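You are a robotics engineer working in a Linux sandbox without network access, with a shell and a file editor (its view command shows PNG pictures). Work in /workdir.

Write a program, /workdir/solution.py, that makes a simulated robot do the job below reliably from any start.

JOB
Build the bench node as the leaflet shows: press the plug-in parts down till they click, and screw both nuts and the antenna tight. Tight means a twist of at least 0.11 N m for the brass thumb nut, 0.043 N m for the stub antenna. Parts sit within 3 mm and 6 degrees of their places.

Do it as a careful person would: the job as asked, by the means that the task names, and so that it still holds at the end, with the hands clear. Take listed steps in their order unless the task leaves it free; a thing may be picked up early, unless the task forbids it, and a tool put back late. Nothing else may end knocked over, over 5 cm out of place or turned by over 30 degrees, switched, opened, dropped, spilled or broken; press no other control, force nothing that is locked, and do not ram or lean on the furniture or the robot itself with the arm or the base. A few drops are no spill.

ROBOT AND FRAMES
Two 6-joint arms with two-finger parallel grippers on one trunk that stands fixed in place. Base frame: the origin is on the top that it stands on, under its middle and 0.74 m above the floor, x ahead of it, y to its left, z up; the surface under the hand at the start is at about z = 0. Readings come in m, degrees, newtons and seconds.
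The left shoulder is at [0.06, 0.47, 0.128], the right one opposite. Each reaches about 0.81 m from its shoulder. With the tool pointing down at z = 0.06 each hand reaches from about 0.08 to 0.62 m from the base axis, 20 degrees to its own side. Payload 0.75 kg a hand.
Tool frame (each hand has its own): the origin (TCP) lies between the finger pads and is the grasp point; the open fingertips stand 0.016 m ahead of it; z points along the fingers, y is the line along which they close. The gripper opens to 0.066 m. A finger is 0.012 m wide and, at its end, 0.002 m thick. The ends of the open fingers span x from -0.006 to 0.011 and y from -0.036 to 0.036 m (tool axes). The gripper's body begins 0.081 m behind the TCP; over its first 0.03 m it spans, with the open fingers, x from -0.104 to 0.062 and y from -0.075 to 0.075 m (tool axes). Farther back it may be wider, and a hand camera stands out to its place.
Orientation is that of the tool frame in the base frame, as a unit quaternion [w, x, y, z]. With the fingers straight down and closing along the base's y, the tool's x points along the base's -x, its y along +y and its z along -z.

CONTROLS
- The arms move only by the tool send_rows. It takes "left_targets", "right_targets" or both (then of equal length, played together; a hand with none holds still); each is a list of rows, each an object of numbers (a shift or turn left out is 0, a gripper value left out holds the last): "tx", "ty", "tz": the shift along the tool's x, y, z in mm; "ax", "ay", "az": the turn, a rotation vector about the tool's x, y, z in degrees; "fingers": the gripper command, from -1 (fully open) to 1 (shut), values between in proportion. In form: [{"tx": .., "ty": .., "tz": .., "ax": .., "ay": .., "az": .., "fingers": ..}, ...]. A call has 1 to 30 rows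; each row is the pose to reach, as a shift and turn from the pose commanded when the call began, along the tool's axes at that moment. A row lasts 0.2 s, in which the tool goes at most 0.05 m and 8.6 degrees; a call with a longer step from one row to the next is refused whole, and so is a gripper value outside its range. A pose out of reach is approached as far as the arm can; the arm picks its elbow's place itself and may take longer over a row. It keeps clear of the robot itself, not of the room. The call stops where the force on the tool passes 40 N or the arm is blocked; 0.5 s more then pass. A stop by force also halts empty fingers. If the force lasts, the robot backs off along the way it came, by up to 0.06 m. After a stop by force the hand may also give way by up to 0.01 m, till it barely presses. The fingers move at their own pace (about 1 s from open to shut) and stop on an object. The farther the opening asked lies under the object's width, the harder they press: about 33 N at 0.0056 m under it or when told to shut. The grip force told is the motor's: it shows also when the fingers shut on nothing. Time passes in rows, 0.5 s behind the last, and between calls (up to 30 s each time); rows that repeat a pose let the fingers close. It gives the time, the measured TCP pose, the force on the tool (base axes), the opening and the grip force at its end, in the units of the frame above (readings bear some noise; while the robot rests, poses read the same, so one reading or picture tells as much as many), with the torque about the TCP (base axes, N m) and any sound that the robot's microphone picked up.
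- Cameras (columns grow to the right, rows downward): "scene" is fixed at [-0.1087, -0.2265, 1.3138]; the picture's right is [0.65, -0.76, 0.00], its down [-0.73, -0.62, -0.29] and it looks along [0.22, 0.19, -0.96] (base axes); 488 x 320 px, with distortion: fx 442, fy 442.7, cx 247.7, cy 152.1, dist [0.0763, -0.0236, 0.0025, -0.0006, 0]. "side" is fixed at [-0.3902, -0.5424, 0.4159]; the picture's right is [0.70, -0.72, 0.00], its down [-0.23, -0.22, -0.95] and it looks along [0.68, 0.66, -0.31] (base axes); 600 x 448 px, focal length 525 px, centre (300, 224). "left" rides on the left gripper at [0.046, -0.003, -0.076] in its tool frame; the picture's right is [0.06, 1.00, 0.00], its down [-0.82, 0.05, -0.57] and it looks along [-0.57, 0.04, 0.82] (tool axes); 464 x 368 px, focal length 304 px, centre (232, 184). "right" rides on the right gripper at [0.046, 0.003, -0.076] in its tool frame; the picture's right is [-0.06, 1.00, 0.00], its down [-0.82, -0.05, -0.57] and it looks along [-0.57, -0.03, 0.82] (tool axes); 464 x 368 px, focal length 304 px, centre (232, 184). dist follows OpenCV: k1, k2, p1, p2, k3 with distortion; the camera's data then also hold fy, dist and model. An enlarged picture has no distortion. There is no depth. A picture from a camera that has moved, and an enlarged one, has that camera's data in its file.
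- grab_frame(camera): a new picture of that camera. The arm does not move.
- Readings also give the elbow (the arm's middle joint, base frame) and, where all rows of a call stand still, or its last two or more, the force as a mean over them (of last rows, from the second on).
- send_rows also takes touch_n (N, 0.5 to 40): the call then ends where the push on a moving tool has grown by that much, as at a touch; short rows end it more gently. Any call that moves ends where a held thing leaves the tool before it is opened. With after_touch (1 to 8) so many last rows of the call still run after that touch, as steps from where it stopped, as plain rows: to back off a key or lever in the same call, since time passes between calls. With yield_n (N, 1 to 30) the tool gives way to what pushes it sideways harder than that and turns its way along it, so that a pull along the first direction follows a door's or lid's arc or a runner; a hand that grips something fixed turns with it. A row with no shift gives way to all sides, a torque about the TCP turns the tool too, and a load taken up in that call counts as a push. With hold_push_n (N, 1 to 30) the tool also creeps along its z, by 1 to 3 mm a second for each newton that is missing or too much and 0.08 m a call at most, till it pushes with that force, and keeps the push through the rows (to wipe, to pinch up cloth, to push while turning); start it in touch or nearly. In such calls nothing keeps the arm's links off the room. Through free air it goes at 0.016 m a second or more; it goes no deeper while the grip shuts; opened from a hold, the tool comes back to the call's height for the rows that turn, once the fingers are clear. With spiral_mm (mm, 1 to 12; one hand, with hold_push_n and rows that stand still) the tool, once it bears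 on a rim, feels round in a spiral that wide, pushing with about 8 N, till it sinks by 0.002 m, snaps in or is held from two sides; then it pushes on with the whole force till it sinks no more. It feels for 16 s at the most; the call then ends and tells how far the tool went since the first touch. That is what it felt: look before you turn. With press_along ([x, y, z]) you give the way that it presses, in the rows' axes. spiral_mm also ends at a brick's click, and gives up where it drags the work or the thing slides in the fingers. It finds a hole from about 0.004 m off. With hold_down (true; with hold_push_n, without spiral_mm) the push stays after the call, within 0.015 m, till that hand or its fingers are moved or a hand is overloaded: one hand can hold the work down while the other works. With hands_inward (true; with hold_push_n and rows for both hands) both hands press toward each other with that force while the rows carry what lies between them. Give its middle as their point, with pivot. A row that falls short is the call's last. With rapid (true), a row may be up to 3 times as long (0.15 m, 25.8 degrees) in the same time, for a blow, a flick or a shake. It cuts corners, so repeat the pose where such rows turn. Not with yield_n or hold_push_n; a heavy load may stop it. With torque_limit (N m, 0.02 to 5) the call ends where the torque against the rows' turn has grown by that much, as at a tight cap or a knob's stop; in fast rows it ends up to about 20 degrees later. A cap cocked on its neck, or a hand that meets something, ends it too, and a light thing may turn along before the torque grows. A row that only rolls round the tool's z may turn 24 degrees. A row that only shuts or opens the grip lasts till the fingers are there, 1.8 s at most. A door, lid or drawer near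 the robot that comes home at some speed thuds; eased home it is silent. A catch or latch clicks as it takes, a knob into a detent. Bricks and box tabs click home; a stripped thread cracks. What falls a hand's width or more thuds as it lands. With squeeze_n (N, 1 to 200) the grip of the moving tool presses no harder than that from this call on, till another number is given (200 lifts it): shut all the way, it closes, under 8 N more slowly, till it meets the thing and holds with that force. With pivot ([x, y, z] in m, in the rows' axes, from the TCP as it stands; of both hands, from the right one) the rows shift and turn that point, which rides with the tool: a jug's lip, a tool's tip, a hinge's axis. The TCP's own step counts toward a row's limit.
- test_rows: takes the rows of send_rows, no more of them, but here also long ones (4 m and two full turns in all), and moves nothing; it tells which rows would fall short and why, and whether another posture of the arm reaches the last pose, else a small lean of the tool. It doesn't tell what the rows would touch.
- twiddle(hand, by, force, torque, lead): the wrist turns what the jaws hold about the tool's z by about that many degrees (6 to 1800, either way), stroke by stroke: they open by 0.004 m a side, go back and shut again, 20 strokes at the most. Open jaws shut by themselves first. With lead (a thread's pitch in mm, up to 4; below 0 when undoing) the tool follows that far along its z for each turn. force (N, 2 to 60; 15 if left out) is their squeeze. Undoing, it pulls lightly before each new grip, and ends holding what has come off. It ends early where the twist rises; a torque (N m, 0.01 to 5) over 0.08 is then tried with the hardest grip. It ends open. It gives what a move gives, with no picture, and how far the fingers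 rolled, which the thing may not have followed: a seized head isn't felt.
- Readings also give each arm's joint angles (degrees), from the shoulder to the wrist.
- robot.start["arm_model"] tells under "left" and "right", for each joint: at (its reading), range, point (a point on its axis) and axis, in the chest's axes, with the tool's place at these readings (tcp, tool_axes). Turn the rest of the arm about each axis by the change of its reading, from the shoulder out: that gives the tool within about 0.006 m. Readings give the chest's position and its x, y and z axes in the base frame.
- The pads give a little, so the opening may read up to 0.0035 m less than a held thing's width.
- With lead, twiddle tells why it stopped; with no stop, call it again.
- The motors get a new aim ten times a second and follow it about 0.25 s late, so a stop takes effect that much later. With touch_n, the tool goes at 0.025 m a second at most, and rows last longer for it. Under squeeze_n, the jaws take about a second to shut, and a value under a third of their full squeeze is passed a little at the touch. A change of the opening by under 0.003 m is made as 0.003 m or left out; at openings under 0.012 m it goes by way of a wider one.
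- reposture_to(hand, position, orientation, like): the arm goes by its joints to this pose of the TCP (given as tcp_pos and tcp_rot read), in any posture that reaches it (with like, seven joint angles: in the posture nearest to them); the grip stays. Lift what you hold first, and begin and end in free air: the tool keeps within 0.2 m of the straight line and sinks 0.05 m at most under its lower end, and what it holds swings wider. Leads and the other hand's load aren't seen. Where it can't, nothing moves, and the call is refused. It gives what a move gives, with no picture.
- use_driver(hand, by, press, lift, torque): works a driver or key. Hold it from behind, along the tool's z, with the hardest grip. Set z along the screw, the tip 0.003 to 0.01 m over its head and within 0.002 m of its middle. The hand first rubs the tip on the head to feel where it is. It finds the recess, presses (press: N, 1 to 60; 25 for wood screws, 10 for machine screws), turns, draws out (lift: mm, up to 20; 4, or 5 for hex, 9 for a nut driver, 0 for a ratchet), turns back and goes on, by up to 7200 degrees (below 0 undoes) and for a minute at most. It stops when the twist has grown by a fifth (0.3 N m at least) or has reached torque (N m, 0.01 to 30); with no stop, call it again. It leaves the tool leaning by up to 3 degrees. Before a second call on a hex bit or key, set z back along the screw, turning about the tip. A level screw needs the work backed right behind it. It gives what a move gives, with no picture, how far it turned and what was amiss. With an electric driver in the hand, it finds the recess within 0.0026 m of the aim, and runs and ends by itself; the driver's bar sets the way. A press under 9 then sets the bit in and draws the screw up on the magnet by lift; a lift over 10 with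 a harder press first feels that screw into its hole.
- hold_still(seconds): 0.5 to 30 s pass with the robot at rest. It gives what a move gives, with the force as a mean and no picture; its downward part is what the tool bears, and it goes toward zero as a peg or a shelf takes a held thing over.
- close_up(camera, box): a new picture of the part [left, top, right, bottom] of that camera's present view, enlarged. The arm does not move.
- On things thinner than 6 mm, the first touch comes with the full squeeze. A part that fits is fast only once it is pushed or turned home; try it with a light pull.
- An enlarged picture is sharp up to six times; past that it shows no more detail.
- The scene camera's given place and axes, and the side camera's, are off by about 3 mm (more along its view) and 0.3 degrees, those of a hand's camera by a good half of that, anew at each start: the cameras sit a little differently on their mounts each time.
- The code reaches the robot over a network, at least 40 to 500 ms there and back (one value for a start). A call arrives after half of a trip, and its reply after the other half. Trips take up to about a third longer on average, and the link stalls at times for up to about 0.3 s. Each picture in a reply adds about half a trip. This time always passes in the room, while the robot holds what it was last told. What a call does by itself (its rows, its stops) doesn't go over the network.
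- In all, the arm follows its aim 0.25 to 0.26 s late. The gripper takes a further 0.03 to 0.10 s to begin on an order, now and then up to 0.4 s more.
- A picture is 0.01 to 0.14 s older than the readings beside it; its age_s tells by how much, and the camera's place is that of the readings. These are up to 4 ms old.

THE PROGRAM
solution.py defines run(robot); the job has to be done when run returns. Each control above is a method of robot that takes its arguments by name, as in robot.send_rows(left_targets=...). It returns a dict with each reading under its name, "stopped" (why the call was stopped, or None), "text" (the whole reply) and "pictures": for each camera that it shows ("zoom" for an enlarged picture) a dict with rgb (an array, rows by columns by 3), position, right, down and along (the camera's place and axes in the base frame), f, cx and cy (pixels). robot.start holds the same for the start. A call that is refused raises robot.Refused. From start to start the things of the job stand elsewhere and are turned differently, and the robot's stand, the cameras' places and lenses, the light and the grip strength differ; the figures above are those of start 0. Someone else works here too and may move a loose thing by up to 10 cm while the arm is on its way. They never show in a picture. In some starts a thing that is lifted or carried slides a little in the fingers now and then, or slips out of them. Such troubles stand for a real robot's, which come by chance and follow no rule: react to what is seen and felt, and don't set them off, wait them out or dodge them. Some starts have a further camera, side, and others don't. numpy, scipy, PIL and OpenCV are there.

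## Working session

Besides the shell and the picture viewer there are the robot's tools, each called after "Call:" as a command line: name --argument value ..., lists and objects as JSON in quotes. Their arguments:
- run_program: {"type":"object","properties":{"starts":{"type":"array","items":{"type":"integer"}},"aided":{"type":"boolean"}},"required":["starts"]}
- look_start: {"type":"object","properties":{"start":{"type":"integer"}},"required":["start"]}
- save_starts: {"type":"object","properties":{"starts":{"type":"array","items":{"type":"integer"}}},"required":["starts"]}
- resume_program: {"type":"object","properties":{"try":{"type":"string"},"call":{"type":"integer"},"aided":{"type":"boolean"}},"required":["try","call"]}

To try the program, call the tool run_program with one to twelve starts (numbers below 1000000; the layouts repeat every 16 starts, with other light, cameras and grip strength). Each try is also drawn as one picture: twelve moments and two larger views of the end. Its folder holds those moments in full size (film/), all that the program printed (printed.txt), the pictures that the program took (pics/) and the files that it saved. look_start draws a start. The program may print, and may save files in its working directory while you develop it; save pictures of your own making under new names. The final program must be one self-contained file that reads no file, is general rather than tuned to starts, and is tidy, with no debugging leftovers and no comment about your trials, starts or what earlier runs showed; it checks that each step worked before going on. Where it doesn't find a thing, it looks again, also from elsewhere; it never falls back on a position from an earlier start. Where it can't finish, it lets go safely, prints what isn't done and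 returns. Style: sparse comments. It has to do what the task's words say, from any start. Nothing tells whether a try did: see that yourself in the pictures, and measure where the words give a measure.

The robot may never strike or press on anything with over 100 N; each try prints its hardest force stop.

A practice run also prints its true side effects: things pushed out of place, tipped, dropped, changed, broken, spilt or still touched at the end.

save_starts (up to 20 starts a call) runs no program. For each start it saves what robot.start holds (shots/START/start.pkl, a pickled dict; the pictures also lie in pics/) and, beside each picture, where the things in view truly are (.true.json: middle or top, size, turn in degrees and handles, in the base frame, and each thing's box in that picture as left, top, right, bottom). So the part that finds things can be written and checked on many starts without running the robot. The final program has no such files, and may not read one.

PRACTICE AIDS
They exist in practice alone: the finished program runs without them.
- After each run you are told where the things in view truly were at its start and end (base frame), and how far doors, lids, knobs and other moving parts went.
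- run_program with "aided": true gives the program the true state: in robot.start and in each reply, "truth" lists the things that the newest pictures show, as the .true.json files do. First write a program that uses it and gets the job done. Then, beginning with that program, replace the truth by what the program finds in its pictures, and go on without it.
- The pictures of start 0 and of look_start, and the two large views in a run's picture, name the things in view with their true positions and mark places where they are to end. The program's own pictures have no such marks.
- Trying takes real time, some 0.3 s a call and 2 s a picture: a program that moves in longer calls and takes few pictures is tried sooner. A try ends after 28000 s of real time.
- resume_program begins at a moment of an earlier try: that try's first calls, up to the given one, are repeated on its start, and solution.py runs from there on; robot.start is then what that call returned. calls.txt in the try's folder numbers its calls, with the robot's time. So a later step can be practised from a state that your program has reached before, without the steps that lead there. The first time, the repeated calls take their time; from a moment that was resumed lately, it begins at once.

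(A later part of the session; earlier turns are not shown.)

```bash
cd /workdir && cat src/f_arm.py src/g_plan.py
```

```text
# ---------------------------------------------------------------- arms

STIFFNESS = np.radians([130.0, 280.0, 230.0, 40.0, 100.0, 12.0])
CENTRE = np.array([280.0, 0.0, 60.0])
SHOULDER, WRIST = np.eye(6)[[1, 5]]


class Trouble(Exception):
    """A move or a check went wrong; the step is taken up again."""


class Lost(Trouble):
    """A thing is not where it was."""


class Friction:
    """How far the joints trail their aims, learnt by a Kalman filter.

    Its state: the error of the commanded pose as it is reckoned, each joint's sag and each joint's dead band."""

    def __init__(self, side):
        self.side, self.state = side, np.r_[np.zeros(12), np.ones(6)]
        self.spread = np.diag(np.r_[np.zeros(6), 0.05, 0.3, 0.15, 0.1, 0.1, 0.05, 0.4, 0.2, [0.4] * 4] ** 2)
        self.doubt(4, 0.5)

    def doubt(self, mm, degrees):
        self.spread[:6], self.spread[:, :6] = 0, 0
        self.spread[:6, :6] = np.diag(np.repeat([mm, degrees], 3) ** 2)

    def model(self, q):
        reach = norm((chain(self.side, q)[1][4] - shoulder(self.side))[:2])
        return (np.array([0, -0.0018 * reach, -0.25, 0, 0, 0]),
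                np.array([0.09, 0.35 + 0.0016 * reach, 0.22, 0.12, 0.1, 0.1]))

    def lead(self, q, way):
        sag, band = self.model(q)
        return sag + self.state[6:12] + way * band * np.clip(self.state[12:], 0.3, 2.5)

    def learn(self, q, way, trailed, distance):
        """Take in a move that ended in free air. Returns the correction of the commanded pose."""
        drift = np.array([0.3, 1, 1, 0.7, 0.7, 0.3]) * (0.02 + 0.004 * distance)
        self.spread[6:12, 6:12] += np.diag(drift ** 2)
        H = np.c_[-np.linalg.pinv(jacobian(self.side, q, CENTRE)), np.eye(6), np.diag(way * self.model(q)[1])][way != 0]
        noise = np.diag(np.array([0.07, 0.13, 0.13, 0.11, 0.13, 0.11])[way != 0] ** 2) * (1 + min(distance, 20) / 10)
        gain = self.spread @ H.T @ np.linalg.inv(H @ self.spread @ H.T + noise)
        self.state += gain @ np.clip(trailed - self.lead(q, way), -1.5, 1.5)[way != 0]
        self.spread -= gain @ H @ self.spread
        error, self.state[:6] = self.state[:6].copy(), 0
        return pose(rot(error[3:]), CENTRE + error[:3]) @ shift(*-CENTRE)


class Arm:
    """One arm and its camera. Poses are true ones: the joints' readings corrected by their offsets."""

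    def __init__(self, robot, side):
        self.robot, self.side = robot, side
        self.offsets, self.lean, self.friction = np.zeros(6), np.zeros(3), Friction(side)
        self.read(robot.start)
        self.sent = chain(side, self.q)[0]
        self.camera = robot.start["pictures"][side]
        u, _, vt = np.linalg.svd(np.c_[self.camera["right"], self.camera["down"], self.camera["along"]])
        self.eye = inv(self.sent) @ pose(u @ vt, np.array(self.camera["position"]) * 1000)
        self.bench, self.load, self.hold = COLOUR[0], None, None

    def read(self, reply):
        """The joint readings are coarse; the tool's reading refines them."""
        w, x, y, z = reply[self.side + "_tcp_rot"]
        told = pose(Rotation.from_quat([x, y, z, w]).as_matrix(), np.array(reply[self.side + "_tcp_pos"]) * 1000)
        q = np.delete(reply[self.side + "_joint angles"], 2) * np.where(JOINT_AXES[:, 1], 1, -SIDE[self.side])
        T, weight = chain(self.side, q)[0], np.repeat([1 / 0.12, 1 / 0.05], 3)
        J = jacobian(self.side, q, T[:3, 3]) * weight[:, None]
        miss = np.r_[told[:3, 3] - T[:3, 3], rotvec(told @ inv(T))] * weight
        self.q = q + np.linalg.solve(J.T @ J + np.eye(6) / 0.03 ** 2, J.T @ miss)
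        self.width = reply[self.side + "_grip_width"] * 1000
        self.force = np.array(reply.get(self.side + "_mean force", reply[self.side + "_force"]))
        self.reply = reply

    def pose_at(self, q):
        return chain(self.side, q + self.offsets)[0]

    @property
    def pose(self):
        return self.pose_at(self.q)

    @property
    def aim(self):
        aim = solve_joints(self.side, self.sent)
        return self.q if np.isnan(aim).any() else aim

    @property
    def grip(self):
        return Grip(inv(self.hold), None, self.width + 1, WIDEST, 0.0)

    def joints(self, T):
        return solve_joints(self.side, T) - self.offsets

    def room(self, T):
        return joint_room(self.side, self.joints(T)).min(-1)

    def lose_track(self, mm, degrees):
        self.sent = chain(self.side, self.q)[0]
        self.friction.doubt(mm, degrees)

    def send(self, aims, opening=None, turn_rate=7.8, **options):
        """Play joint aims as rows. Returns the replies' text."""
        poses, text = [], ""
        for aim in aims:
            last, T = poses[-1] if poses else self.sent, chain(self.side, aim)[0]
            n = int(np.ceil(max(np.array(gap(last, T)) / (44, turn_rate)) + 1e-6))
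            poses += [blend(last, T, (i + 1) / n) for i in range(n)]
        for first in range(0, len(poses), 30):
            rows = [inv(self.sent) @ T for T in poses[first:first + 30]]
            rows = [dict(zip(("tx", "ty", "tz", "ax", "ay", "az"), map(float, np.r_[D[:3, 3], rotvec(D)]))) for D in rows]
            if opening is not None:
                rows = [dict(row, fingers=float(np.clip(1 - 2 * opening / WIDEST, -1, 1))) for row in rows]
            self.read(self.robot.send_rows(**{self.side + "_targets": rows}, **options))
            self.sent, text = poses[first:first + 30][-1], text + self.reply["text"]
            if self.reply["stopped"] or "out of reach" in self.reply["text"]:
                self.lose_track(4, 0.5)
                raise Trouble(self.reply["stopped"] or "a pose was out of reach")
        return text

    def follow(self, path, opening=None, free=True, wiggle=0.0):
        """Go along joint postures, leading each joint by as much as its friction holds it back.

        A wiggle of the last joint at the end brings the others closer to their aims."""
        if np.isnan(path).any():
            raise Trouble("a pose was out of reach")
        start = q = self.q
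        aim, way, aims = self.aim, np.zeros(6), []
        before = path[-2] if len(path) > 1 else q
        ease = (0.55, 0.85) if np.abs(path[-1] - before).max() > 0.6 else ()
        for goal in [*path[:-1], *(before + share * (path[-1] - before) for share in ease), path[-1]]:
            going = np.abs(goal - q) > 0.035
            way = np.where(going, np.sign(goal - q), way)
            slack = q + self.friction.lead(q, 0.6 * way)
            if not aims and (slack[1] - aim[1]) * way[1] > 0.3:
                aims.append(np.where((slack - aim) * way > 0, slack, aim))
            q = np.where(going, goal, q)
            aim = np.where(way != 0, q + self.friction.lead(q, way), aim)
            aims.append(aim)
        if wiggle:
            aims[-1:] = [aim + WRIST * wiggle * share for share in (1, -1, 0.5, 0)]
            way[5] = 0
        text = self.send(aims + aims[-1:], opening)
        if free and way.any():
            self.sent = self.friction.learn(self.q, way, aim - self.q, np.abs(self.q - start).max()) @ self.sent
        trace(self, start, path[-1], way)  #D
        return text

    def line(self, T, stride=12.0):
        here = self.pose
        n = int(np.ceil(max(np.array(gap(here, T)) / (stride, 6.0)) + 1e-6))
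        return self.joints(np.array([blend(here, T, (i + 1) / n) for i in range(n)]))

    def move(self, T, stride=12.0, opening=None, free=True):
        return self.follow(self.line(T, stride), opening, free)

    def miss(self, T, point=PAD):
        return apply(T, point) - apply(self.pose, point)

    def lever(self, point):
        """How a point on the tool moves for one degree of each joint."""
        return jacobian(self.side, self.q + self.offsets, apply(self.pose, point))[:3]

    def poise(self, T, point, within, tries=10):
        """Hover just over T, where a dip of the shoulder alone brings the point to its place.

        The joints stick and slip, so only the first three correct, and only as far as is needed."""
        for n in range(tries):
            J, miss = self.lever(point), self.miss(T, point)
            height, aside = -miss[2], miss - J[:, 1] * miss[2] / J[2, 1]
            askew = gap(self.pose, self.pose_at(self.joints(T) + SHOULDER * height / J[2, 1]))[1]
            note("   poise", n, aside[:2], height, askew)  #D
            if askew > 0.7 + 0.05 * n or norm(aside) > 3.5:
                self.follow([self.joints(T) + SHOULDER * 3.5 / J[2, 1]], wiggle=1.5)
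            elif 0.6 < height < 5 and norm(aside) < within * (1 + 0.1 * n):
                return
            else:
                step = np.linalg.solve(J[:, :3], aside)
                step *= norm(J[:2, :3], axis=0) * np.abs(step) > 0.55 * within
                then = height + J[2, 2] * step[2]
                step[1] = 0 if 1.3 < then < 4.7 else (3.2 - then) / J[2, 1]
                self.follow([self.q + np.r_[step, 0, 0, 0]], wiggle=1.5)

    def dip(self, depth, point=PAD, free=False):
        """Lower a point on the tool by the shoulder alone."""
        step, n = SHOULDER * -depth / self.lever(point)[2, 1], int(abs(depth) / 2) + 1
        return self.follow([self.q + step * (i + 1) / n for i in range(n)], free=free, wiggle=0.9)

    def roll(self, to, rate=23.0, **options):
        """Turn the last joint alone."""
        aim = self.aim
        return self.send([aim + WRIST * (to - aim[5]) * share for share in (0.25, 0.5, 0.75, 1, 1)], None, rate, **options)

    def fingers(self, opening, **options):
        return self.send([self.aim], opening, **options)

    def let_go(self, play):
        self.load.T, self.load = self.pose @ self.hold, None
        self.fingers(min(self.width + 2 + 2 * play, WIDEST))

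    def push(self, force, point, rows=4):
        """Press down at a point on the tool with the joints' springs, so that no force goes sideways."""
        give = np.degrees(self.lever(point)[2]) / 1000 * -force / STIFFNESS
        start, goal = self.aim, self.q + self.friction.lead(self.q, 0.5 * np.sign(give) * SHOULDER) + give
        return self.send([start + (goal - start) * min((i + 1) / rows, 1) for i in range(rows + 2)])

    def snap(self, box):
        """A picture of a part of the camera's view, with the joints' readings and the opening that go with it."""
        return self.robot.close_up(camera=self.side, box=[float(v) for v in box])["pictures"]["zoom"], self.q, self.width

    def view(self, picture, q, width):
        tool = self.pose_at(q)
        load = moved(self.load.kind.solids, self.hold) if self.load else []
        view = View(picture, tool @ self.eye, self.bench, moved(finger_solids(width) + load, tool))
        self.bench = view.bench
        return view

    def box_round(self, points, margin):
        """The part of the camera's view that shows the points and a margin round them."""
        seen = apply(inv(self.pose @ self.eye), points)
        depth, size = np.maximum(seen[:, 2:], 20), np.array(self.camera["rgb"].shape[1::-1])
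        at = seen[:, :2] / depth * self.camera["f"] + (self.camera["cx"], self.camera["cy"])
        low, high = (np.clip(f(at + sign * margin * self.camera["f"] / depth, axis=0), 0, size)
                     for f, sign in ((np.min, -1), (np.max, 1)))
        span = size * np.clip(((high - low) / size).max(), 0.17, 1)
        corner = np.clip((low + high - span) / 2, 0, size - span)
        return np.r_[corner, corner + span]

    def look(self, points, margin):
        return self.view(*self.snap(self.box_round(points, margin)))



    def panorama(self):
        """The camera's whole view at twice the size."""
        w, h = np.array(self.camera["rgb"].shape[1::-1]) / 2
        tiles = [[self.snap((x, y, x + w, y + h))[0] for x in (0, w)] for y in (0, h)]
        rgb = np.vstack([np.hstack([tile["rgb"] for tile in row]) for row in tiles])
        return self.view(dict(tiles[0][0], rgb=rgb), self.q, self.width)
# ---------------------------------------------------------------- planning

GRID, GRID_SIZE = np.array([-150.0, -750.0]), (900, 1500)
BACK, LIFT, PLAY = 45.0, 40.0, 3.5


class Thing:
    def __init__(self, kind, T=None):
        self.kind, self.T, self.seated = kind, T, False

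    @property
    def middle(self):
        return apply(self.T, self.kind.middle)

    def solids(self):
        return moved(self.kind.solids, self.T)

    def hull(self):
        return apply(self.T, self.kind.hull)


def paint_on(grid, points, value):
    polygon = cv2.convexHull(np.round((points[:, :2] - GRID)[:, ::-1] * 16).astype(np.int32))
    cv2.fillConvexPoly(grid, polygon, float(value), cv2.LINE_8, 4)


def fixtures():
    """Heights of what stands round the work: the robot's pole and arm bases, the leaflets and the bins."""
    x, y = np.ogrid[:GRID_SIZE[0], :GRID_SIZE[1]]
    x, y = x + GRID[0], y + GRID[1]
    heights = np.clip((x - 488) * 1.9, 0, 270) + 0 * y
    heights = np.maximum(heights, np.where((x > 488) & (y > 60), 85, 0))
    heights = np.maximum(heights, np.where(y < -470, np.clip((x - 440) * 1.9, 0, 270), 0))
    for middle, radius, height in (((0, 0), 52, 50), ((0, 0), 40, 110), ((-25, 0), 45, 600), ((60, 470), 110, 12),
                                   ((60, -470), 110, 12), ((60, 470), 75, 400), ((60, -470), 75, 400)):
        heights = np.maximum(heights, np.where(np.hypot(x - middle[0], y - middle[1]) < radius, height, 0))
    return heights.astype(np.float32)


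class Relief:
    """Heights over the bench on a 1 mm grid, widened a little for the fingers and more for the rest of the hand."""

    def __init__(self, ground, things):
        heights = np.zeros(GRID_SIZE, np.float32)
        for solid in sorted((s for thing in things for s in thing.solids()), key=lambda s: s.corners[:, 2].max()):
            paint_on(heights, solid.corners, solid.corners[:, 2].max())
        self.heights = np.maximum(heights, ground)
        self.near = cv2.dilate(self.heights, cv2.getStructuringElement(cv2.MORPH_CROSS, (3, 3)))
        self.far = cv2.dilate(self.heights, np.ones((25, 25)))

    @staticmethod
    def at(grid, points):
        cell = np.clip(np.round(points[..., :2] - GRID).astype(np.int32), 0, np.array(GRID_SIZE) - 1)
        return grid[cell[..., 0], cell[..., 1]]

    def over(self, grid, poses, points):
        """The least height of the points over the grid, for each pose."""
        P = (points @ poses[..., :3, :3].swapaxes(-1, -2) + poses[..., None, :3, 3]).astype(np.float32)
        return (P[..., 2] - self.at(grid, P)).min(-1)

    def clearance(self, poses, width, load=()):
        points = np.concatenate([BODY, finger_points(width)[::3], np.reshape(load, (-1, 3))])
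        return self.over(self.far, poses, points)


def lean_of(poses):
    return np.degrees(np.arccos(np.clip(-poses[..., 2, 2], -1, 1)))


def grip_costs(arm, relief, kind, grips, poses, rise=LIFT, care=1.0, play=PLAY, slack=0.0):
    """For each pose of a thing and each grip: what taking or leaving it there costs, and the tool's pose for that.

    slack eases the margins, for a grip that has already been taken."""
    G = np.array([grip.G for grip in grips])
    tools = np.asarray(poses)[:, None, None] @ kind.symmetry[None, None] @ G[None, :, None]
    costs = np.full(tools.shape[:3], np.inf)
    n, g, s = np.nonzero((tools[..., 2, 2] < -np.cos(np.radians(61 + 4 * slack))) & (np.abs(tools[..., 2, 1]) < 0.45))
    T = tools[n, g, s]
    q = arm.joints(T)
    room = np.min([joint_room(arm.side, v) for v in (q, arm.joints(T @ shift(z=-BACK)), arm.joints(shift(z=rise) @ T))], 0)
    cost = (np.array([grip.cost for grip in grips])[g] + care * ((lean_of(T) / 45) ** 2 + np.maximum(1.6 - q[:, 2] / 30, 0) ** 2)
            + 0.3 * np.square(np.maximum(1 - room / (5, 10, 15, 20, 20, 30), 0)).sum(1) + 0.1 * (q[:, 3] / 90) ** 2)
    widths = np.array([grip.width for grip in grips])[g]
    for width in set(widths):
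        k = np.flatnonzero((widths == width) & (room.min(1) > 1 - slack / 2))
        fingers = np.r_[finger_points(min(width + 2 * play, WIDEST)), finger_points(width)[:36]]
        for part in np.array_split(k, len(k) // 1500 + 1):
            body = relief.over(relief.far, T[part], BODY)
            tips = relief.over(relief.near, T[part], fingers)
            extra = 0.03 * np.maximum(15 - body, 0) + 0.15 * np.maximum(2.5 - tips, 0)
            costs[n[part], g[part], s[part]] = np.where((tips > 0.9 - slack) & (body > 5 - slack), cost[part] + extra, np.inf)
    return costs, tools


def route(arm, relief, goal, width):
    """Joint postures that take the hand and its load over everything to the goal."""
    load = apply(arm.hold, arm.load.kind.hull) if arm.load else ()
    ends, hub, best = [arm.pose, goal], np.array([270.0, 240.0 * SIDE[arm.side], 0.0]), (-np.inf, None)
    for level, pull in ((0, 0), (70, 0), (100, 0), (130, 0), (100, 40), (130, 40), (130, 90), (180, 90), (180, 160)):
        ways = [shift(*(unit((hub - T[:3, 3]) * (1, 1, 0)) * pull + Z * max(level - T[2, 3], 0))) @ T for T in ends]
        stops = [arm.q, *arm.joints(np.array(ways)), arm.joints(goal)]
        if np.isnan(stops).any() or (level and arm.room(np.array(ways)).min() < 0):
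            continue
        legs = []
        for a, b in zip(stops, stops[1:]):
            n = int(np.ceil(max(np.abs(b - a) / (4.5, 4.5, 5.5, 7, 7, 7.2)) - 0.02))
            legs.append([a + (b - a) * (i + 1) / n for i in range(n)])
        poses = np.array([arm.pose_at(q) for q in [stops[1]] + legs[1]])
        clear = relief.clearance(poses, width, load).min()
        if clear > best[0] + 1:
            best = clear, sum(legs, [])
        if clear > 14:
            break
    if best[0] < 0:
        raise Trouble("no clear way for the " + arm.side + " arm")
    return best[1] or [arm.q]


ATTITUDES = np.array([turn(Z * yaw) @ pose(DOWN) @ turn(Y * pitch) @ turn(X * side) for yaw in range(0, 360, 20)
                      for pitch in (-30, -15, 0, 12, 24, 36, 50) for side in (-30, -15, 0, 15, 30)])


def viewpoints(arm, relief, point, distances, spot=(0, -0.2)):
    """Clear poses from which the camera has the point at that spot of its picture, with the lines of sight."""
    poses = np.repeat(ATTITUDES, len(distances), 0)
    rays = poses[:, :3, :3] @ arm.eye[:3, :3] @ unit(np.r_[spot, 1.0])
    sights = rays * np.tile(distances, len(ATTITUDES))[:, None]
    poses[:, :3, 3] = point - sights - poses[:, :3, :3] @ arm.eye[:3, 3]
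    good = np.flatnonzero((arm.room(poses) > 3) & (rays[:, 2] < -0.5))
    good = good[relief.clearance(poses[good], WIDEST) > 25]
    return poses[good], sights[good]


def best_viewpoint(arm, relief, point, distance, bearing=-Z):
    poses, sights = viewpoints(arm, relief, point, distance * np.array([0.8, 1, 1.3, 1.7]))
    if not len(poses):
        return None, np.inf
    cost = (np.degrees(np.arccos(np.clip(unit(sights) @ unit(bearing), -1, 1))) / 12 + np.abs(poses[:, 2, 1])
            + 3 * np.abs(np.log(norm(sights, axis=1) / distance)) + np.abs(arm.joints(poses) - arm.q).max(1) / 80)
    return poses[cost.argmin()], cost.min()


def free_spots(relief, anchors, radius):
    """Near each anchor, the place with the most bare bench round it."""
    room = cv2.distanceTransform((relief.heights[::5, ::5] < 0.5).astype(np.uint8), cv2.DIST_L2, 5) * 5
    places = np.stack(np.indices(room.shape), -1) * 5.0 + GRID
    merit = np.where(room > radius + 10, np.minimum(room, radius + 55), -np.inf)
    return [places[np.unravel_index((merit - 0.35 * norm(places - a, axis=-1)).argmax(), room.shape)] for a in anchors]


def stages(relief, kind):
    """Poses in which a thing may be put down to be taken anew, with their costs."""
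    anchors = [(240, 0), (310, 0), (270, -120), (270, 120), (300, -260), (300, 260)]
    found = []
    for x, y in {tuple(spot) for spot in free_spots(relief, np.array(anchors), kind.radius)}:
        for R, cost in kind.lies:
            for yaw in (0,) if kind.round and abs(R[2, 2]) > 0.99 else range(0, 360, 30):
                if cost is not None:
                    found.append((kind.resting(rot(Z * yaw) @ R, x, y), cost))
    return np.array([T for T, _ in found]), np.array([cost for _, cost in found])


def site_costs(arms, poses):
    """How awkward the work on the node is, for each pose of the chassis: the tool has to stand upright over it."""
    places = np.array([(x, y, z) for x, y in STUDS + ((-45, 20), (44, -15), (44, 13)) for z in (45, 115)])
    tools = np.tile(pose(DOWN), (len(poses), len(places), 1, 1))
    tools[..., :3, 3] = places @ poses[:, :3, :3].swapaxes(1, 2) + poses[:, None, :3, 3]
    costs = []
    for arm in arms:
        q = arm.joints(tools)
        room = joint_room(arm.side, q)[..., :5]
        cost = np.square(np.maximum(1 - room / (9, 10, 15, 20, 20), 0)).sum(-1) + np.maximum(2.2 - q[..., 2] / 30, 0) ** 2
        costs.append(np.where(room.min(-1) > 1.5, cost, np.inf).reshape(len(poses), -1, 2).max(2))
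    return np.min(costs, 0).mean(1)


def sites(arms, relief, chassis):
    """Free places for the chassis, the best first, and their costs."""
    room = cv2.distanceTransform((relief.heights < 0.5).astype(np.uint8), cv2.DIST_L2, 5)
    poses = np.array([shift(x, y) @ spin for spin in spins(24) for x in range(110, 421, 15) for y in range(-360, 361, 15)])
    footprint = np.array([(x, y, 0) for x in np.linspace(-68, 68, 11) for y in np.linspace(-40, 40, 7)])
    spare = relief.over(-room, poses, footprint)
    poses, spare = poses[spare > 10], spare[spare > 10]
    turned = np.abs(wrap(np.degrees(np.arctan2(poses[:, 1, 0], poses[:, 0, 0])) - heading(chassis.T[:3, 0])))
    costs = (site_costs(arms, poses) + np.maximum(1 - spare / 35, 0) + turned / 200
             + norm(poses[:, :2, 3] - chassis.T[:2, 3], axis=1) / 300)
    best = np.argsort(costs)[:300]
    return poses[best], costs[best]


def plan_carry(arms, relief, thing, direct, shunned):
    """The arm, the grip and the tool's pose that begin the cheapest way to the goal, and the stage it ends at, if any.

    direct holds the cost of reaching the goal for each arm and grip."""
    kind, hop = thing.kind, 1.2
    start = [grip_costs(arm, relief, kind, kind.grips, [thing.T]) for arm in arms]
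    for arm, tool in shunned:
        costs, tools = start[arms.index(arm)]
        costs += 2.0 * ((tools[..., :3, :3] * tool[:3, :3]).sum((-1, -2)) > 2.9)
    take, leave = np.array([costs[0].min(1) for costs, _ in start]), direct
    if (take + leave).min() > hop + 0.5:
        poses, extra = stages(relief, kind)
        stage = np.stack([grip_costs(arm, relief, kind, kind.grips, poses)[0].min(2) for arm in arms], 1)
        extra = extra + hop + norm(poses[:, :2, 3] - thing.T[:2, 3], axis=1) / 1000
        for _ in range(4):
            onward = stage + ((stage + leave).min((1, 2)) + extra)[:, None, None]
            leave = np.minimum(direct, onward.min(0))
    if not np.isfinite((take + leave).min()):
        raise Trouble("no grip takes the " + kind.name + " to its place")
    a, g = np.unravel_index((take + leave).argmin(), take.shape)
    tool = start[a][1][0, g, start[a][0][0, g].argmin()]
    note("plan", kind.name, arms[a].side, "final", direct[a, g] <= leave[a, g], "cost", take[a, g], leave[a, g], "lean", lean_of(tool), "w", kind.grips[g].width)  #D
    return arms[a], kind.grips[g], tool, None if direct[a, g] <= leave[a, g] else poses[onward[:, a, g].argmin()]
```

```bash
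cd /workdir && cat src/h_sight.py src/i_bench.py src/j_fitting.py src/k_job.py
```

```text
# ---------------------------------------------------------------- calibration

TIP = shift(z=16)
OFFSET_DOUBT = np.array([1.5, 1.0, 1.0, 4.0, 4.0, 4.0, 0.2, 0.2, 0.1])


def calibrate_eye(arm):
    """Find the camera's true place on the hand from the open fingertips in its picture."""
    picture, _, width = arm.snap(np.tile(arm.camera["rgb"].shape[1::-1], 2) * (0.2, 0.1, 0.8, 0.7))
    found = fit([View(picture, arm.eye, arm.bench)], moved(finger_solids(width), inv(TIP)), TIP,
                (24, 16, 10, 6, 4, 3, 3), loose=(2, 2, 3, 0.2, 0.2, 0.2))
    note("eye", arm.side, found.support, found.T[:3, 3] - TIP[:3, 3], rotvec(found.T))  #D
    if found.support > 0.4:
        arm.eye, arm.lean = TIP @ inv(found.T) @ arm.eye, np.zeros(3)
    return found.support > 0.4


def adjust_offsets(arms, sightings, board):
    """Joint offsets, turns of the cameras about the fingertips and a level pose of the board that fit all sightings."""
    stiff = np.diag(1 / np.r_[OFFSET_DOUBT, OFFSET_DOUBT, 1e3, 1e3, 1e3] ** 2)
    slack = np.diag(np.square([0.3, 0.3, 0.4, 0.25, 0.25, 0.06]))
    for width in (1e5, 1e4, 300, 40, 15, 15):
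        H, misfits = stiff.copy(), []
        g = -stiff @ np.r_[arms[0].offsets, arms[0].lean, arms[1].offsets, arms[1].lean, 0, 0, 0]
        for arm, q, seen, spread in sightings:
            tool = arm.pose_at(q)
            T, tip = tool @ arm.eye @ seen, tool @ TIP
            miss = np.r_[board[:3, 3] - T[:3, 3], rotvec(board @ inv(T))]
            J, k = np.zeros((6, 21)), 9 * arms.index(arm)
            J[:, k:k + 6], J[:, 18:] = jacobian(arm.side, q + arm.offsets, T[:3, 3]), -np.eye(6)[:, [0, 1, 5]]
            J[:, k + 6:k + 9] = np.r_[np.radians(np.cross(tip[:3, :3].T, T[:3, 3] - tip[:3, 3])).T, tip[:3, :3]]
            W = np.linalg.inv(spread + slack)
            misfits.append(miss @ W @ miss)
            W /= 1 + misfits[-1] / width
            H, g = H + J.T @ W @ J, g + J.T @ W @ miss
        step = np.linalg.solve(H, g)
        for arm, own in zip(arms, step[:18].reshape(2, 9)):
            arm.offsets, arm.lean = arm.offsets + own[:6], arm.lean + own[6:]
            arm.eye = TIP @ turn(own[6:]) @ inv(TIP) @ arm.eye
        board = shift(*step[18:20]) @ board @ turn(Z * step[20])
    return board, np.array(misfits)


# ---------------------------------------------------------------- the bench

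ON_BENCH = (6, 6, 1.5, 0.7, 0.7, 8)
CELLS = np.array([(x, y, 0.0) for x in range(30, 481, 25) for y in range(-470, 341, 25)])


def outlooks(arm, relief):
    """Poses high over the bench, and which of its cells each of them shows well."""
    view = View(arm.camera, arm.eye, arm.bench, finger_solids(WIDEST))
    free = cv2.erode(view.free(), np.ones((35, 35)), borderValue=0) > 0
    found = [viewpoints(arm, relief, np.array([x, y * SIDE[arm.side], 0.0]), np.array([360.0]))
             for x in (140, 260, 380) for y in (-60, 80, 220, 360)]
    poses = np.concatenate([poses[unit(sights)[:, 2] < -0.9] for poses, sights in found]).astype(np.float32)
    at = np.clip(view.project((CELLS - poses[:, None, :3, 3]) @ poses[:, :3, :3]), 0, view.size - 1).astype(int)
    rays = CELLS - (poses @ arm.eye)[:, None, :3, 3]
    return poses.astype(float), free[at[..., 1], at[..., 0]] & (norm(rays, axis=2) < np.minimum(-1.27 * rays[..., 2], 470))


class Bench:
    """What is known of the things, and the moving and looking that keeps it true."""

    def __init__(self, robot):
        self.arms = [Arm(robot, "right"), Arm(robot, "left")]
        self.ground, self.working = np.maximum(fixtures(), 60), None
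        self.things = [Thing(kind) for kind in [CHASSIS, REST, REST, PEGS] + [step.kind for step in STEPS]]
        self.the(CHASSIS).seated = True

    def the(self, kind):
        return next(thing for thing in self.things if thing.kind is kind)

    def standing(self, *but):
        held = [arm.load for arm in self.arms]
        return [thing for thing in self.things if thing.T is not None and thing not in but and thing not in held]

    def relief(self, *but):
        return Relief(self.ground, self.standing(*but))

    def round_about(self, thing):
        """Solids that may hide parts of the thing."""
        near = [t for t in self.standing(thing) if norm(t.middle - thing.middle) < t.kind.radius + thing.kind.radius + 15]
        return sum([t.solids() for t in near], [])

    def place(self, thing, T):
        """Set a thing's pose; the node moves as one."""
        D = T @ np.linalg.inv(thing.T)
        for other in [t for t in self.things if t.seated] if thing.seated else [thing]:
            other.T = D @ other.T

    def park(self, arm):
        home = pose(rot(Z * -20 * SIDE[arm.side]) @ DOWN, (300, 440 * SIDE[arm.side], 200))
        arm.follow(route(arm, self.relief(), home, WIDEST), None if arm.load else WIDEST)

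    def travel(self, arm, T):
        if self.working is not arm:
            self.park(self.arms[self.arms[0] is arm])
            self.working = arm
        arm.follow(route(arm, self.relief(), T, arm.width if arm.load else WIDEST), None if arm.load else WIDEST)

    def sweep(self, wanted):
        """Views from above, each of the most that is wanted and still unseen."""
        relief, wanted = self.relief(), wanted * (Relief.at(fixtures(), CELLS) == 0)
        choices = [(arm, *outlooks(arm, relief)) for arm in self.arms if not arm.load]
        for _ in range(10):
            gains = [shown @ wanted * ((1 if arm is self.working else 0.6) - np.abs(arm.joints(poses) - arm.q).max(1) / 1000)
                     for arm, poses, shown in choices]
            a = np.argmax([gain.max() for gain in gains])
            (arm, poses, shown), n = choices[a], gains[a].argmax()
            if shown[n] @ wanted < 1.5:
                return
            self.travel(arm, poses[n])
            note("sweep", arm.side, shown[n] @ wanted, wanted.sum())  #D
            wanted = wanted * ~shown[n]
            yield arm.panorama()

    def calibrate(self):
        """Learn the joints' offsets and the cameras' places from looks at the computer board."""
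        board, sightings, centre = self.the(COMPUTER), [], shift(*COMPUTER.middle)
        for arm in self.arms:
            own = []
            for n in range(10):
                poses, sights = viewpoints(arm, self.relief(), board.middle, np.array([230, 330, 440]))
                q = arm.joints(poses)
                novelty = np.min([norm((q - seen) * (1.5, 2, 1.5, 1, 1.3, 0.5), axis=1) for seen in own], 0) if own else 0
                self.travel(arm, poses[(novelty - 0.15 * np.abs(q - arm.q).max(1) - 80 * unit(sights)[:, 2]).argmax()])
                if n == 0:
                    calibrate_eye(arm)
                count = sum(s[0] is arm for s in sightings)
                view = arm.look(board.hull(), 45 if count < 2 else 14)
                found = search(view, COMPUTER, [board.T @ turn(Z * a) for a in ((-8, 0, 8) if count < 2 else (0,))],
                               50 if count < 2 else 15, (30, 30, 30, 8, 8, 8))
                found = refine([view], COMPUTER, found.T, 1.5, (30, 30, 30, 8, 8, 8))
                show(view, COMPUTER, found, "cal")  #D
                own.append(arm.q)
                if found.support > 0.55:
                    sightings.append((arm, arm.q, inv(view.T) @ found.T @ centre, found.spread))
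                    middle, misfits = adjust_offsets(self.arms, sightings, board.T @ centre)
                    board.T = middle @ inv(centre)
                    note("cal", arm.side, arm.offsets, board.T[:3, 3], misfits)  #D
                    if count == 5:
                        break

    def match(self, view, thing, doubt):
        """Correct a loose thing's pose from a view; tells whether the view shows it there."""
        found = locate(view, thing.kind, thing.T, doubt, ON_BENCH, self.round_about(thing), thing.T)
        if found.support > 0.6 and found.length > 15:
            self.place(thing, found.T)
        return found.support > 0.6

    def match_node(self, view, doubt):
        """The same for the node as a whole, which stands level on the bench."""
        chassis = self.the(CHASSIS)
        node = Kind("node", "metal", moved([s for t in self.things if t.seated for s in t.solids()], inv(chassis.T)))
        level = pose(rot(Z * heading(chassis.T[:3, 0])), (*chassis.T[:2, 3], 0))
        keep_node(self, view)  #D
        for doubt in {doubt: 0, 9: 0}:
            found = locate(view, node, chassis.T, doubt, (doubt, doubt, 0.8, 0.3, 0.3, doubt / 2), (), level)
            if found.support > 0.62 and found.length > 60:
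                self.place(chassis, found.T)
                return True
        return False

    def match_hold(self, view, arm, doubt):
        """Correct where the load sits in the fingers, which let it slide along the pads and turn between them."""
        kind, tool, best = arm.load.kind, arm.pose, Fit(None)
        view.blockers, blockers = view.blockers[:4], view.blockers
        slides = [shift(*(PAD + (x, 0, z))) @ turn(Y * a) @ shift(*-PAD) for a in (0, -9, 9) for z in (0, 4) for x in (0, -4, 4)]
        for slide in slides:
            found = refine([view], kind, tool @ slide @ arm.hold, doubt, (doubt, 0.3, doubt * 0.6, 0.7, 2 * doubt, 0.7), axes=tool)
            best, doubt = max(best, found, key=lambda f: f.support), 2.5
            if best.support > 0.7:
                break
        show(view, kind, best, "hold", (), tool @ arm.hold, tool)  #D
        if best.support > 0.5:
            arm.hold = inv(tool) @ best.T
        arm.load.T = tool @ arm.hold
        view.blockers = blockers[:4] + arm.load.solids()
        return best.support > 0.5

    def check(self, arm, thing, doubt):
        return self.match(arm.look(thing.hull(), doubt + 3), thing, doubt)

    def check_hold(self, arm, doubt=1.5):
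        return self.match_hold(arm.look(apply(arm.pose @ arm.hold, arm.load.kind.hull), 6), arm, doubt)

    def check_node(self, arm, doubt):
        """One picture for the node and for the load, if there is one."""
        points = self.the(CHASSIS).hull()
        view = arm.look(np.r_[points, apply(arm.pose @ arm.hold, arm.load.kind.hull)] if arm.load else points, doubt + 3)
        if arm.load:
            self.match_hold(view, arm, 1)
        return self.match_node(view, doubt)


# ---------------------------------------------------------------- fitting a part

class Fitting:
    """A held part's way from over its seat to being fast in it."""

    def __init__(self, bench, arm, step, tool):
        self.bench, self.arm, self.step, self.thing = bench, arm, step, arm.load
        self.base, self.board = bench.the(step.base), step.kind in LEVELS
        self.turned = inv(self.seat) @ tool @ arm.hold

    @property
    def seat(self):
        return self.base.T @ self.step.seat

    @property
    def foot(self):
        """Where the part first meets its seat, in the tool's frame."""
        return apply(self.arm.hold @ inv(self.turned), self.step.foot)

    @property
    def offset(self):
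        return apply(inv(self.seat) @ self.arm.pose, self.foot) - self.step.foot

    def tool(self, height, aside=(0, 0)):
        return self.seat @ shift(*aside, height) @ self.turned @ inv(self.arm.hold)

    def approach(self):
        """Look at the seat past the part. A board hides the node, which was looked at before taking it."""
        arm, bench, depth = self.arm, self.bench, self.step.depth
        if not self.board:
            eye, load = pose(self.tool(0)[:3, :3]) @ arm.eye, apply(arm.hold, self.thing.kind.hull)
            ray = eye[:3, :3] @ unit(np.array([0, -0.36, 1]))
            ways = np.array([pose(self.tool(0)[:3, :3], apply(self.seat, Z * depth) - ray * distance - eye[:3, 3])
                             for distance in (135, 150, 125, 170, 190)] + [self.tool(depth + 25)])
            good = (arm.room(ways) > 0) & (bench.relief().clearance(ways, arm.width, load) > 4)
            bench.travel(arm, ways[good.argmax() if good.any() else -1])
            if not bench.check_node(arm, 8):
                raise Lost(self.base)
        bench.travel(arm, self.tool(depth + 20))
        arm.move(self.tool(depth + 6), 6)

    def look(self):
        return self.bench.check_hold(self.arm, 1) if self.board else self.bench.check_node(self.arm, 2.5)

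    def enter(self):
        """Touch down lightly, each time where the opening is likeliest, till the part sinks in."""
        arm, depth = self.arm, self.step.depth
        spots = np.stack(np.meshgrid(*[np.arange(-3, 3.1, 0.25)] * 2), -1)
        belief, enough = (1 + norm(spots, axis=2) ** 2) ** -2.5, self.step.give / 2
        self.look()
        for _ in range(9):
            aside = spots.reshape(-1, 2)[cv2.GaussianBlur(belief, (0, 0), 2.5).argmax()]
            arm.poise(self.tool(depth, aside), self.foot, 0.4)
            note("hover", aside, self.offset - Z * depth, rotvec(arm.pose @ inv(self.tool(0))), arm.force)  #D
            for _ in range(3):
                arm.dip(min(self.offset[2] - depth + 3.3, 4.5), self.foot)
                note("dip", self.offset - Z * depth, arm.force)  #D
                if self.offset[2] < depth - enough - 0.7:
                    break
            self.look()
            note("dipped", self.offset - Z * depth, arm.force)  #D
            if self.offset[2] < depth - enough:
                return
            belief *= np.where(norm(spots - self.offset[:2], axis=2) < 0.9, 0.2, 1)
            arm.dip(self.offset[2] - depth - 4.5, self.foot, free=True)
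        raise Trouble("the " + self.thing.kind.name + " found no way into its seat")

    def lower(self):
        end = max(self.step.drop, 2.5)
        for height in np.linspace(self.offset[2], end, int(self.offset[2] / 12) + 2)[1:] if self.offset[2] > 7 else ():
            self.arm.move(self.tool(height), 3, free=False)
            note("down", height, self.offset, self.arm.force)  #D
            if self.offset[2] > height + 3:
                break
        if not self.step.drop:
            self.arm.dip(min(self.offset[2], 3) + 1.5, self.foot)
        note("lowered", self.offset, self.arm.force)  #D

    def press(self, point, forces):
        """Press harder and harder; tells whether it clicked."""
        clicked = False
        for force in forces:
            clicked = "snap" in self.arm.push(force, point)
            note("push", force, self.offset, self.arm.force)  #D
            if clicked:
                break
        self.arm.push(0, point)
        return clicked

    def leave(self):
        self.arm.let_go(2)
        self.thing.T, self.thing.seated = self.seat @ self.turned, True
        self.arm.move(self.arm.pose @ shift(z=-BACK), 8)
        self.arm.fingers(WIDEST)
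        view = self.arm.look(self.bench.the(CHASSIS).hull(), 6)
        self.bench.match_node(view, 4)
        show(view, self.thing.kind, refine([view], self.thing.kind, self.seat @ self.turned, 2, (0.3, 0.3, 4, 1, 1, 2), self.bench.round_about(self.thing)), "after", self.bench.round_about(self.thing), self.seat @ self.turned)  #D

    def run(self):
        self.approach()
        self.enter()
        if self.step.twist:
            self.screw()
        else:
            self.lower()
            if self.step.forces:
                self.press(self.foot if not self.board else apply(self.arm.hold, (-15, 0, 0)), self.step.forces)
            self.bench.check_node(self.arm, 2)
            note("end", self.offset)  #D
        self.leave()


# ---------------------------------------------------------------- the job

class Job(Bench):
    def pick(self, arm, thing, grip, tool):
        G = inv(thing.T) @ tool
        self.travel(arm, tool @ shift(z=-BACK))
        if not self.check(arm, thing, 12):
            raise Lost(thing)
        relief = self.relief(thing)
        opening = next((w for w in np.minimum(grip.width + np.array([20, 13]), grip.widest)
                        if relief.over(relief.near, thing.T @ G, finger_points(w + 2)) > 0.5), grip.width + 2 * PLAY)
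        arm.move(thing.T @ G @ shift(z=-16), opening=opening)
        self.check(arm, thing, 2)
        arm.move(shift(z=4) @ thing.T @ G, 6)
        arm.poise(thing.T @ G, PAD, 0.7, 7)
        for _ in range(3):
            if arm.miss(thing.T @ G)[2] < -0.7:
                arm.dip(-arm.miss(thing.T @ G)[2] - 0.2)
        note("pick miss", arm.miss(thing.T @ G), "force", arm.force)  #D
        arm.fingers(0)
        note("gripped", thing.kind.name, arm.width, grip.width, arm.reply[arm.side + "_gripper_force"], "force", arm.force, "moved", arm.miss(thing.T @ G))  #D
        if abs(arm.width + 1.5 - grip.width) > 4:
            raise Trouble("the fingers missed the " + thing.kind.name)
        hold, point = inv(arm.pose) @ thing.T, apply(G @ inv(grip.G), grip.point)
        R = swing(hold[:3, :3] @ G[:3, 1], Y) @ hold[:3, :3]
        arm.load, arm.hold = thing, pose(R, apply(hold, point) * (1, 0, 1) - R @ point)
        arm.move(shift(z=LIFT) @ arm.pose, 8)
        self.check_hold(arm)

    def put(self, arm, poses, extra=0.0):
        """Put the load down in the best of the given poses."""
        thing = arm.load
        costs, tools = grip_costs(arm, self.relief(), thing.kind, [arm.grip], poses, slack=2.0)
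        costs = costs + np.reshape(extra, (-1, 1, 1))
        if not np.isfinite(costs.min()):
            raise Trouble("the " + thing.kind.name + " can't be put down there")
        goal = tools.reshape(-1, 4, 4)[costs.argmin()] @ arm.hold
        self.travel(arm, shift(z=LIFT) @ goal @ inv(arm.hold))
        self.check_hold(arm)
        tool = goal @ inv(arm.hold)
        arm.move(shift(z=6) @ tool, free=False)
        for _ in range(6):
            height = -arm.miss(tool)[2]
            arm.dip(min(max(height, 0) + 1.5, 5))
            note("put", arm.miss(tool), arm.force)  #D
            if height + arm.miss(tool)[2] < 0.5 * min(max(height, 0) + 1.5, 5):
                break
        arm.let_go(PLAY)
        thing.T = shift(*-arm.miss(tool)[:2]) @ goal
        arm.move(arm.pose @ shift(z=-BACK), 8)
        arm.fingers(WIDEST)
        if not self.check(arm, thing, 8):
            raise Lost(thing)

    def shift_chassis(self):
        """Move the chassis if the arms can't work on it where it stands."""
        chassis = self.the(CHASSIS)
        relief = self.relief(chassis)
        poses, extra = sites(self.arms, relief, chassis)
        leave = np.array([(grip_costs(arm, relief, CHASSIS, CHASSIS.grips, poses)[0][..., 0] + 3 * extra[:, None]).min(0)
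                          for arm in self.arms])
        arm, grip, tool, stage = plan_carry(self.arms, relief, chassis, leave - leave.min(), [])
        self.pick(arm, chassis, grip, tool)
        self.put(arm, *(([stage], 0) if stage is not None else (poses, 3 * extra)))

    def seat_costs(self, arm, step, relief, grips, slack=0.0):
        goal = self.the(step.base).T @ step.seat
        costs, tools = grip_costs(arm, relief, step.kind, grips, [shift(z=step.drop) @ goal], step.depth + 25, 4.0, 2.0, slack)
        tools = shift(z=-step.drop) @ tools
        if step.twist:
            costs += np.nan_to_num(np.abs(arm.joints(tools)[..., 5] + 150) / 200)
            costs[lean_of(tools) > 4] = np.inf
        return costs[0], tools[0]

    def carry(self, step, shunned):
        """Take the part to its seat or to a stage on the way there; tells whether it is seated."""
        thing = next(thing for thing in self.things if thing.kind is step.kind and not thing.seated)
        relief = self.relief(thing)
        ends = [self.seat_costs(arm, step, relief, step.kind.grips) for arm in self.arms]
        arm, grip, tool, stage = plan_carry(self.arms, relief, thing, np.array([costs.min(1) for costs, _ in ends]), shunned)
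        if stage is None and step.kind in LEVELS:
            costs, tools = (table[step.kind.grips.index(grip)] for table in ends[self.arms.index(arm)])
            for height, doubt in ((60, 10), (12, 4)):
                self.travel(arm, shift(z=step.depth + height) @ tools[costs.argmin()])
                if not self.check_node(arm, doubt):
                    raise Lost(self.the(CHASSIS))
        self.pick(arm, thing, grip, tool)
        if stage is not None:
            self.put(arm, [stage])
            return False
        costs, tools = self.seat_costs(arm, step, self.relief(), [arm.grip], 2.2)
        if not np.isfinite(costs.min()):
            raise Trouble("the " + thing.kind.name + " sits badly in the fingers")
        Fitting(self, arm, step, tools[0, costs.argmin()]).run()
        return True

    def do(self, step):
        for _ in range(6):
            try:
                if step is STEPS[0] and site_costs(self.arms, self.the(CHASSIS).T[None])[0] > 1.2:
                    self.shift_chassis()
                elif self.carry(step, []):
                    return True
            except Lost as lost:
                relocate(self, lost.args[0])
```

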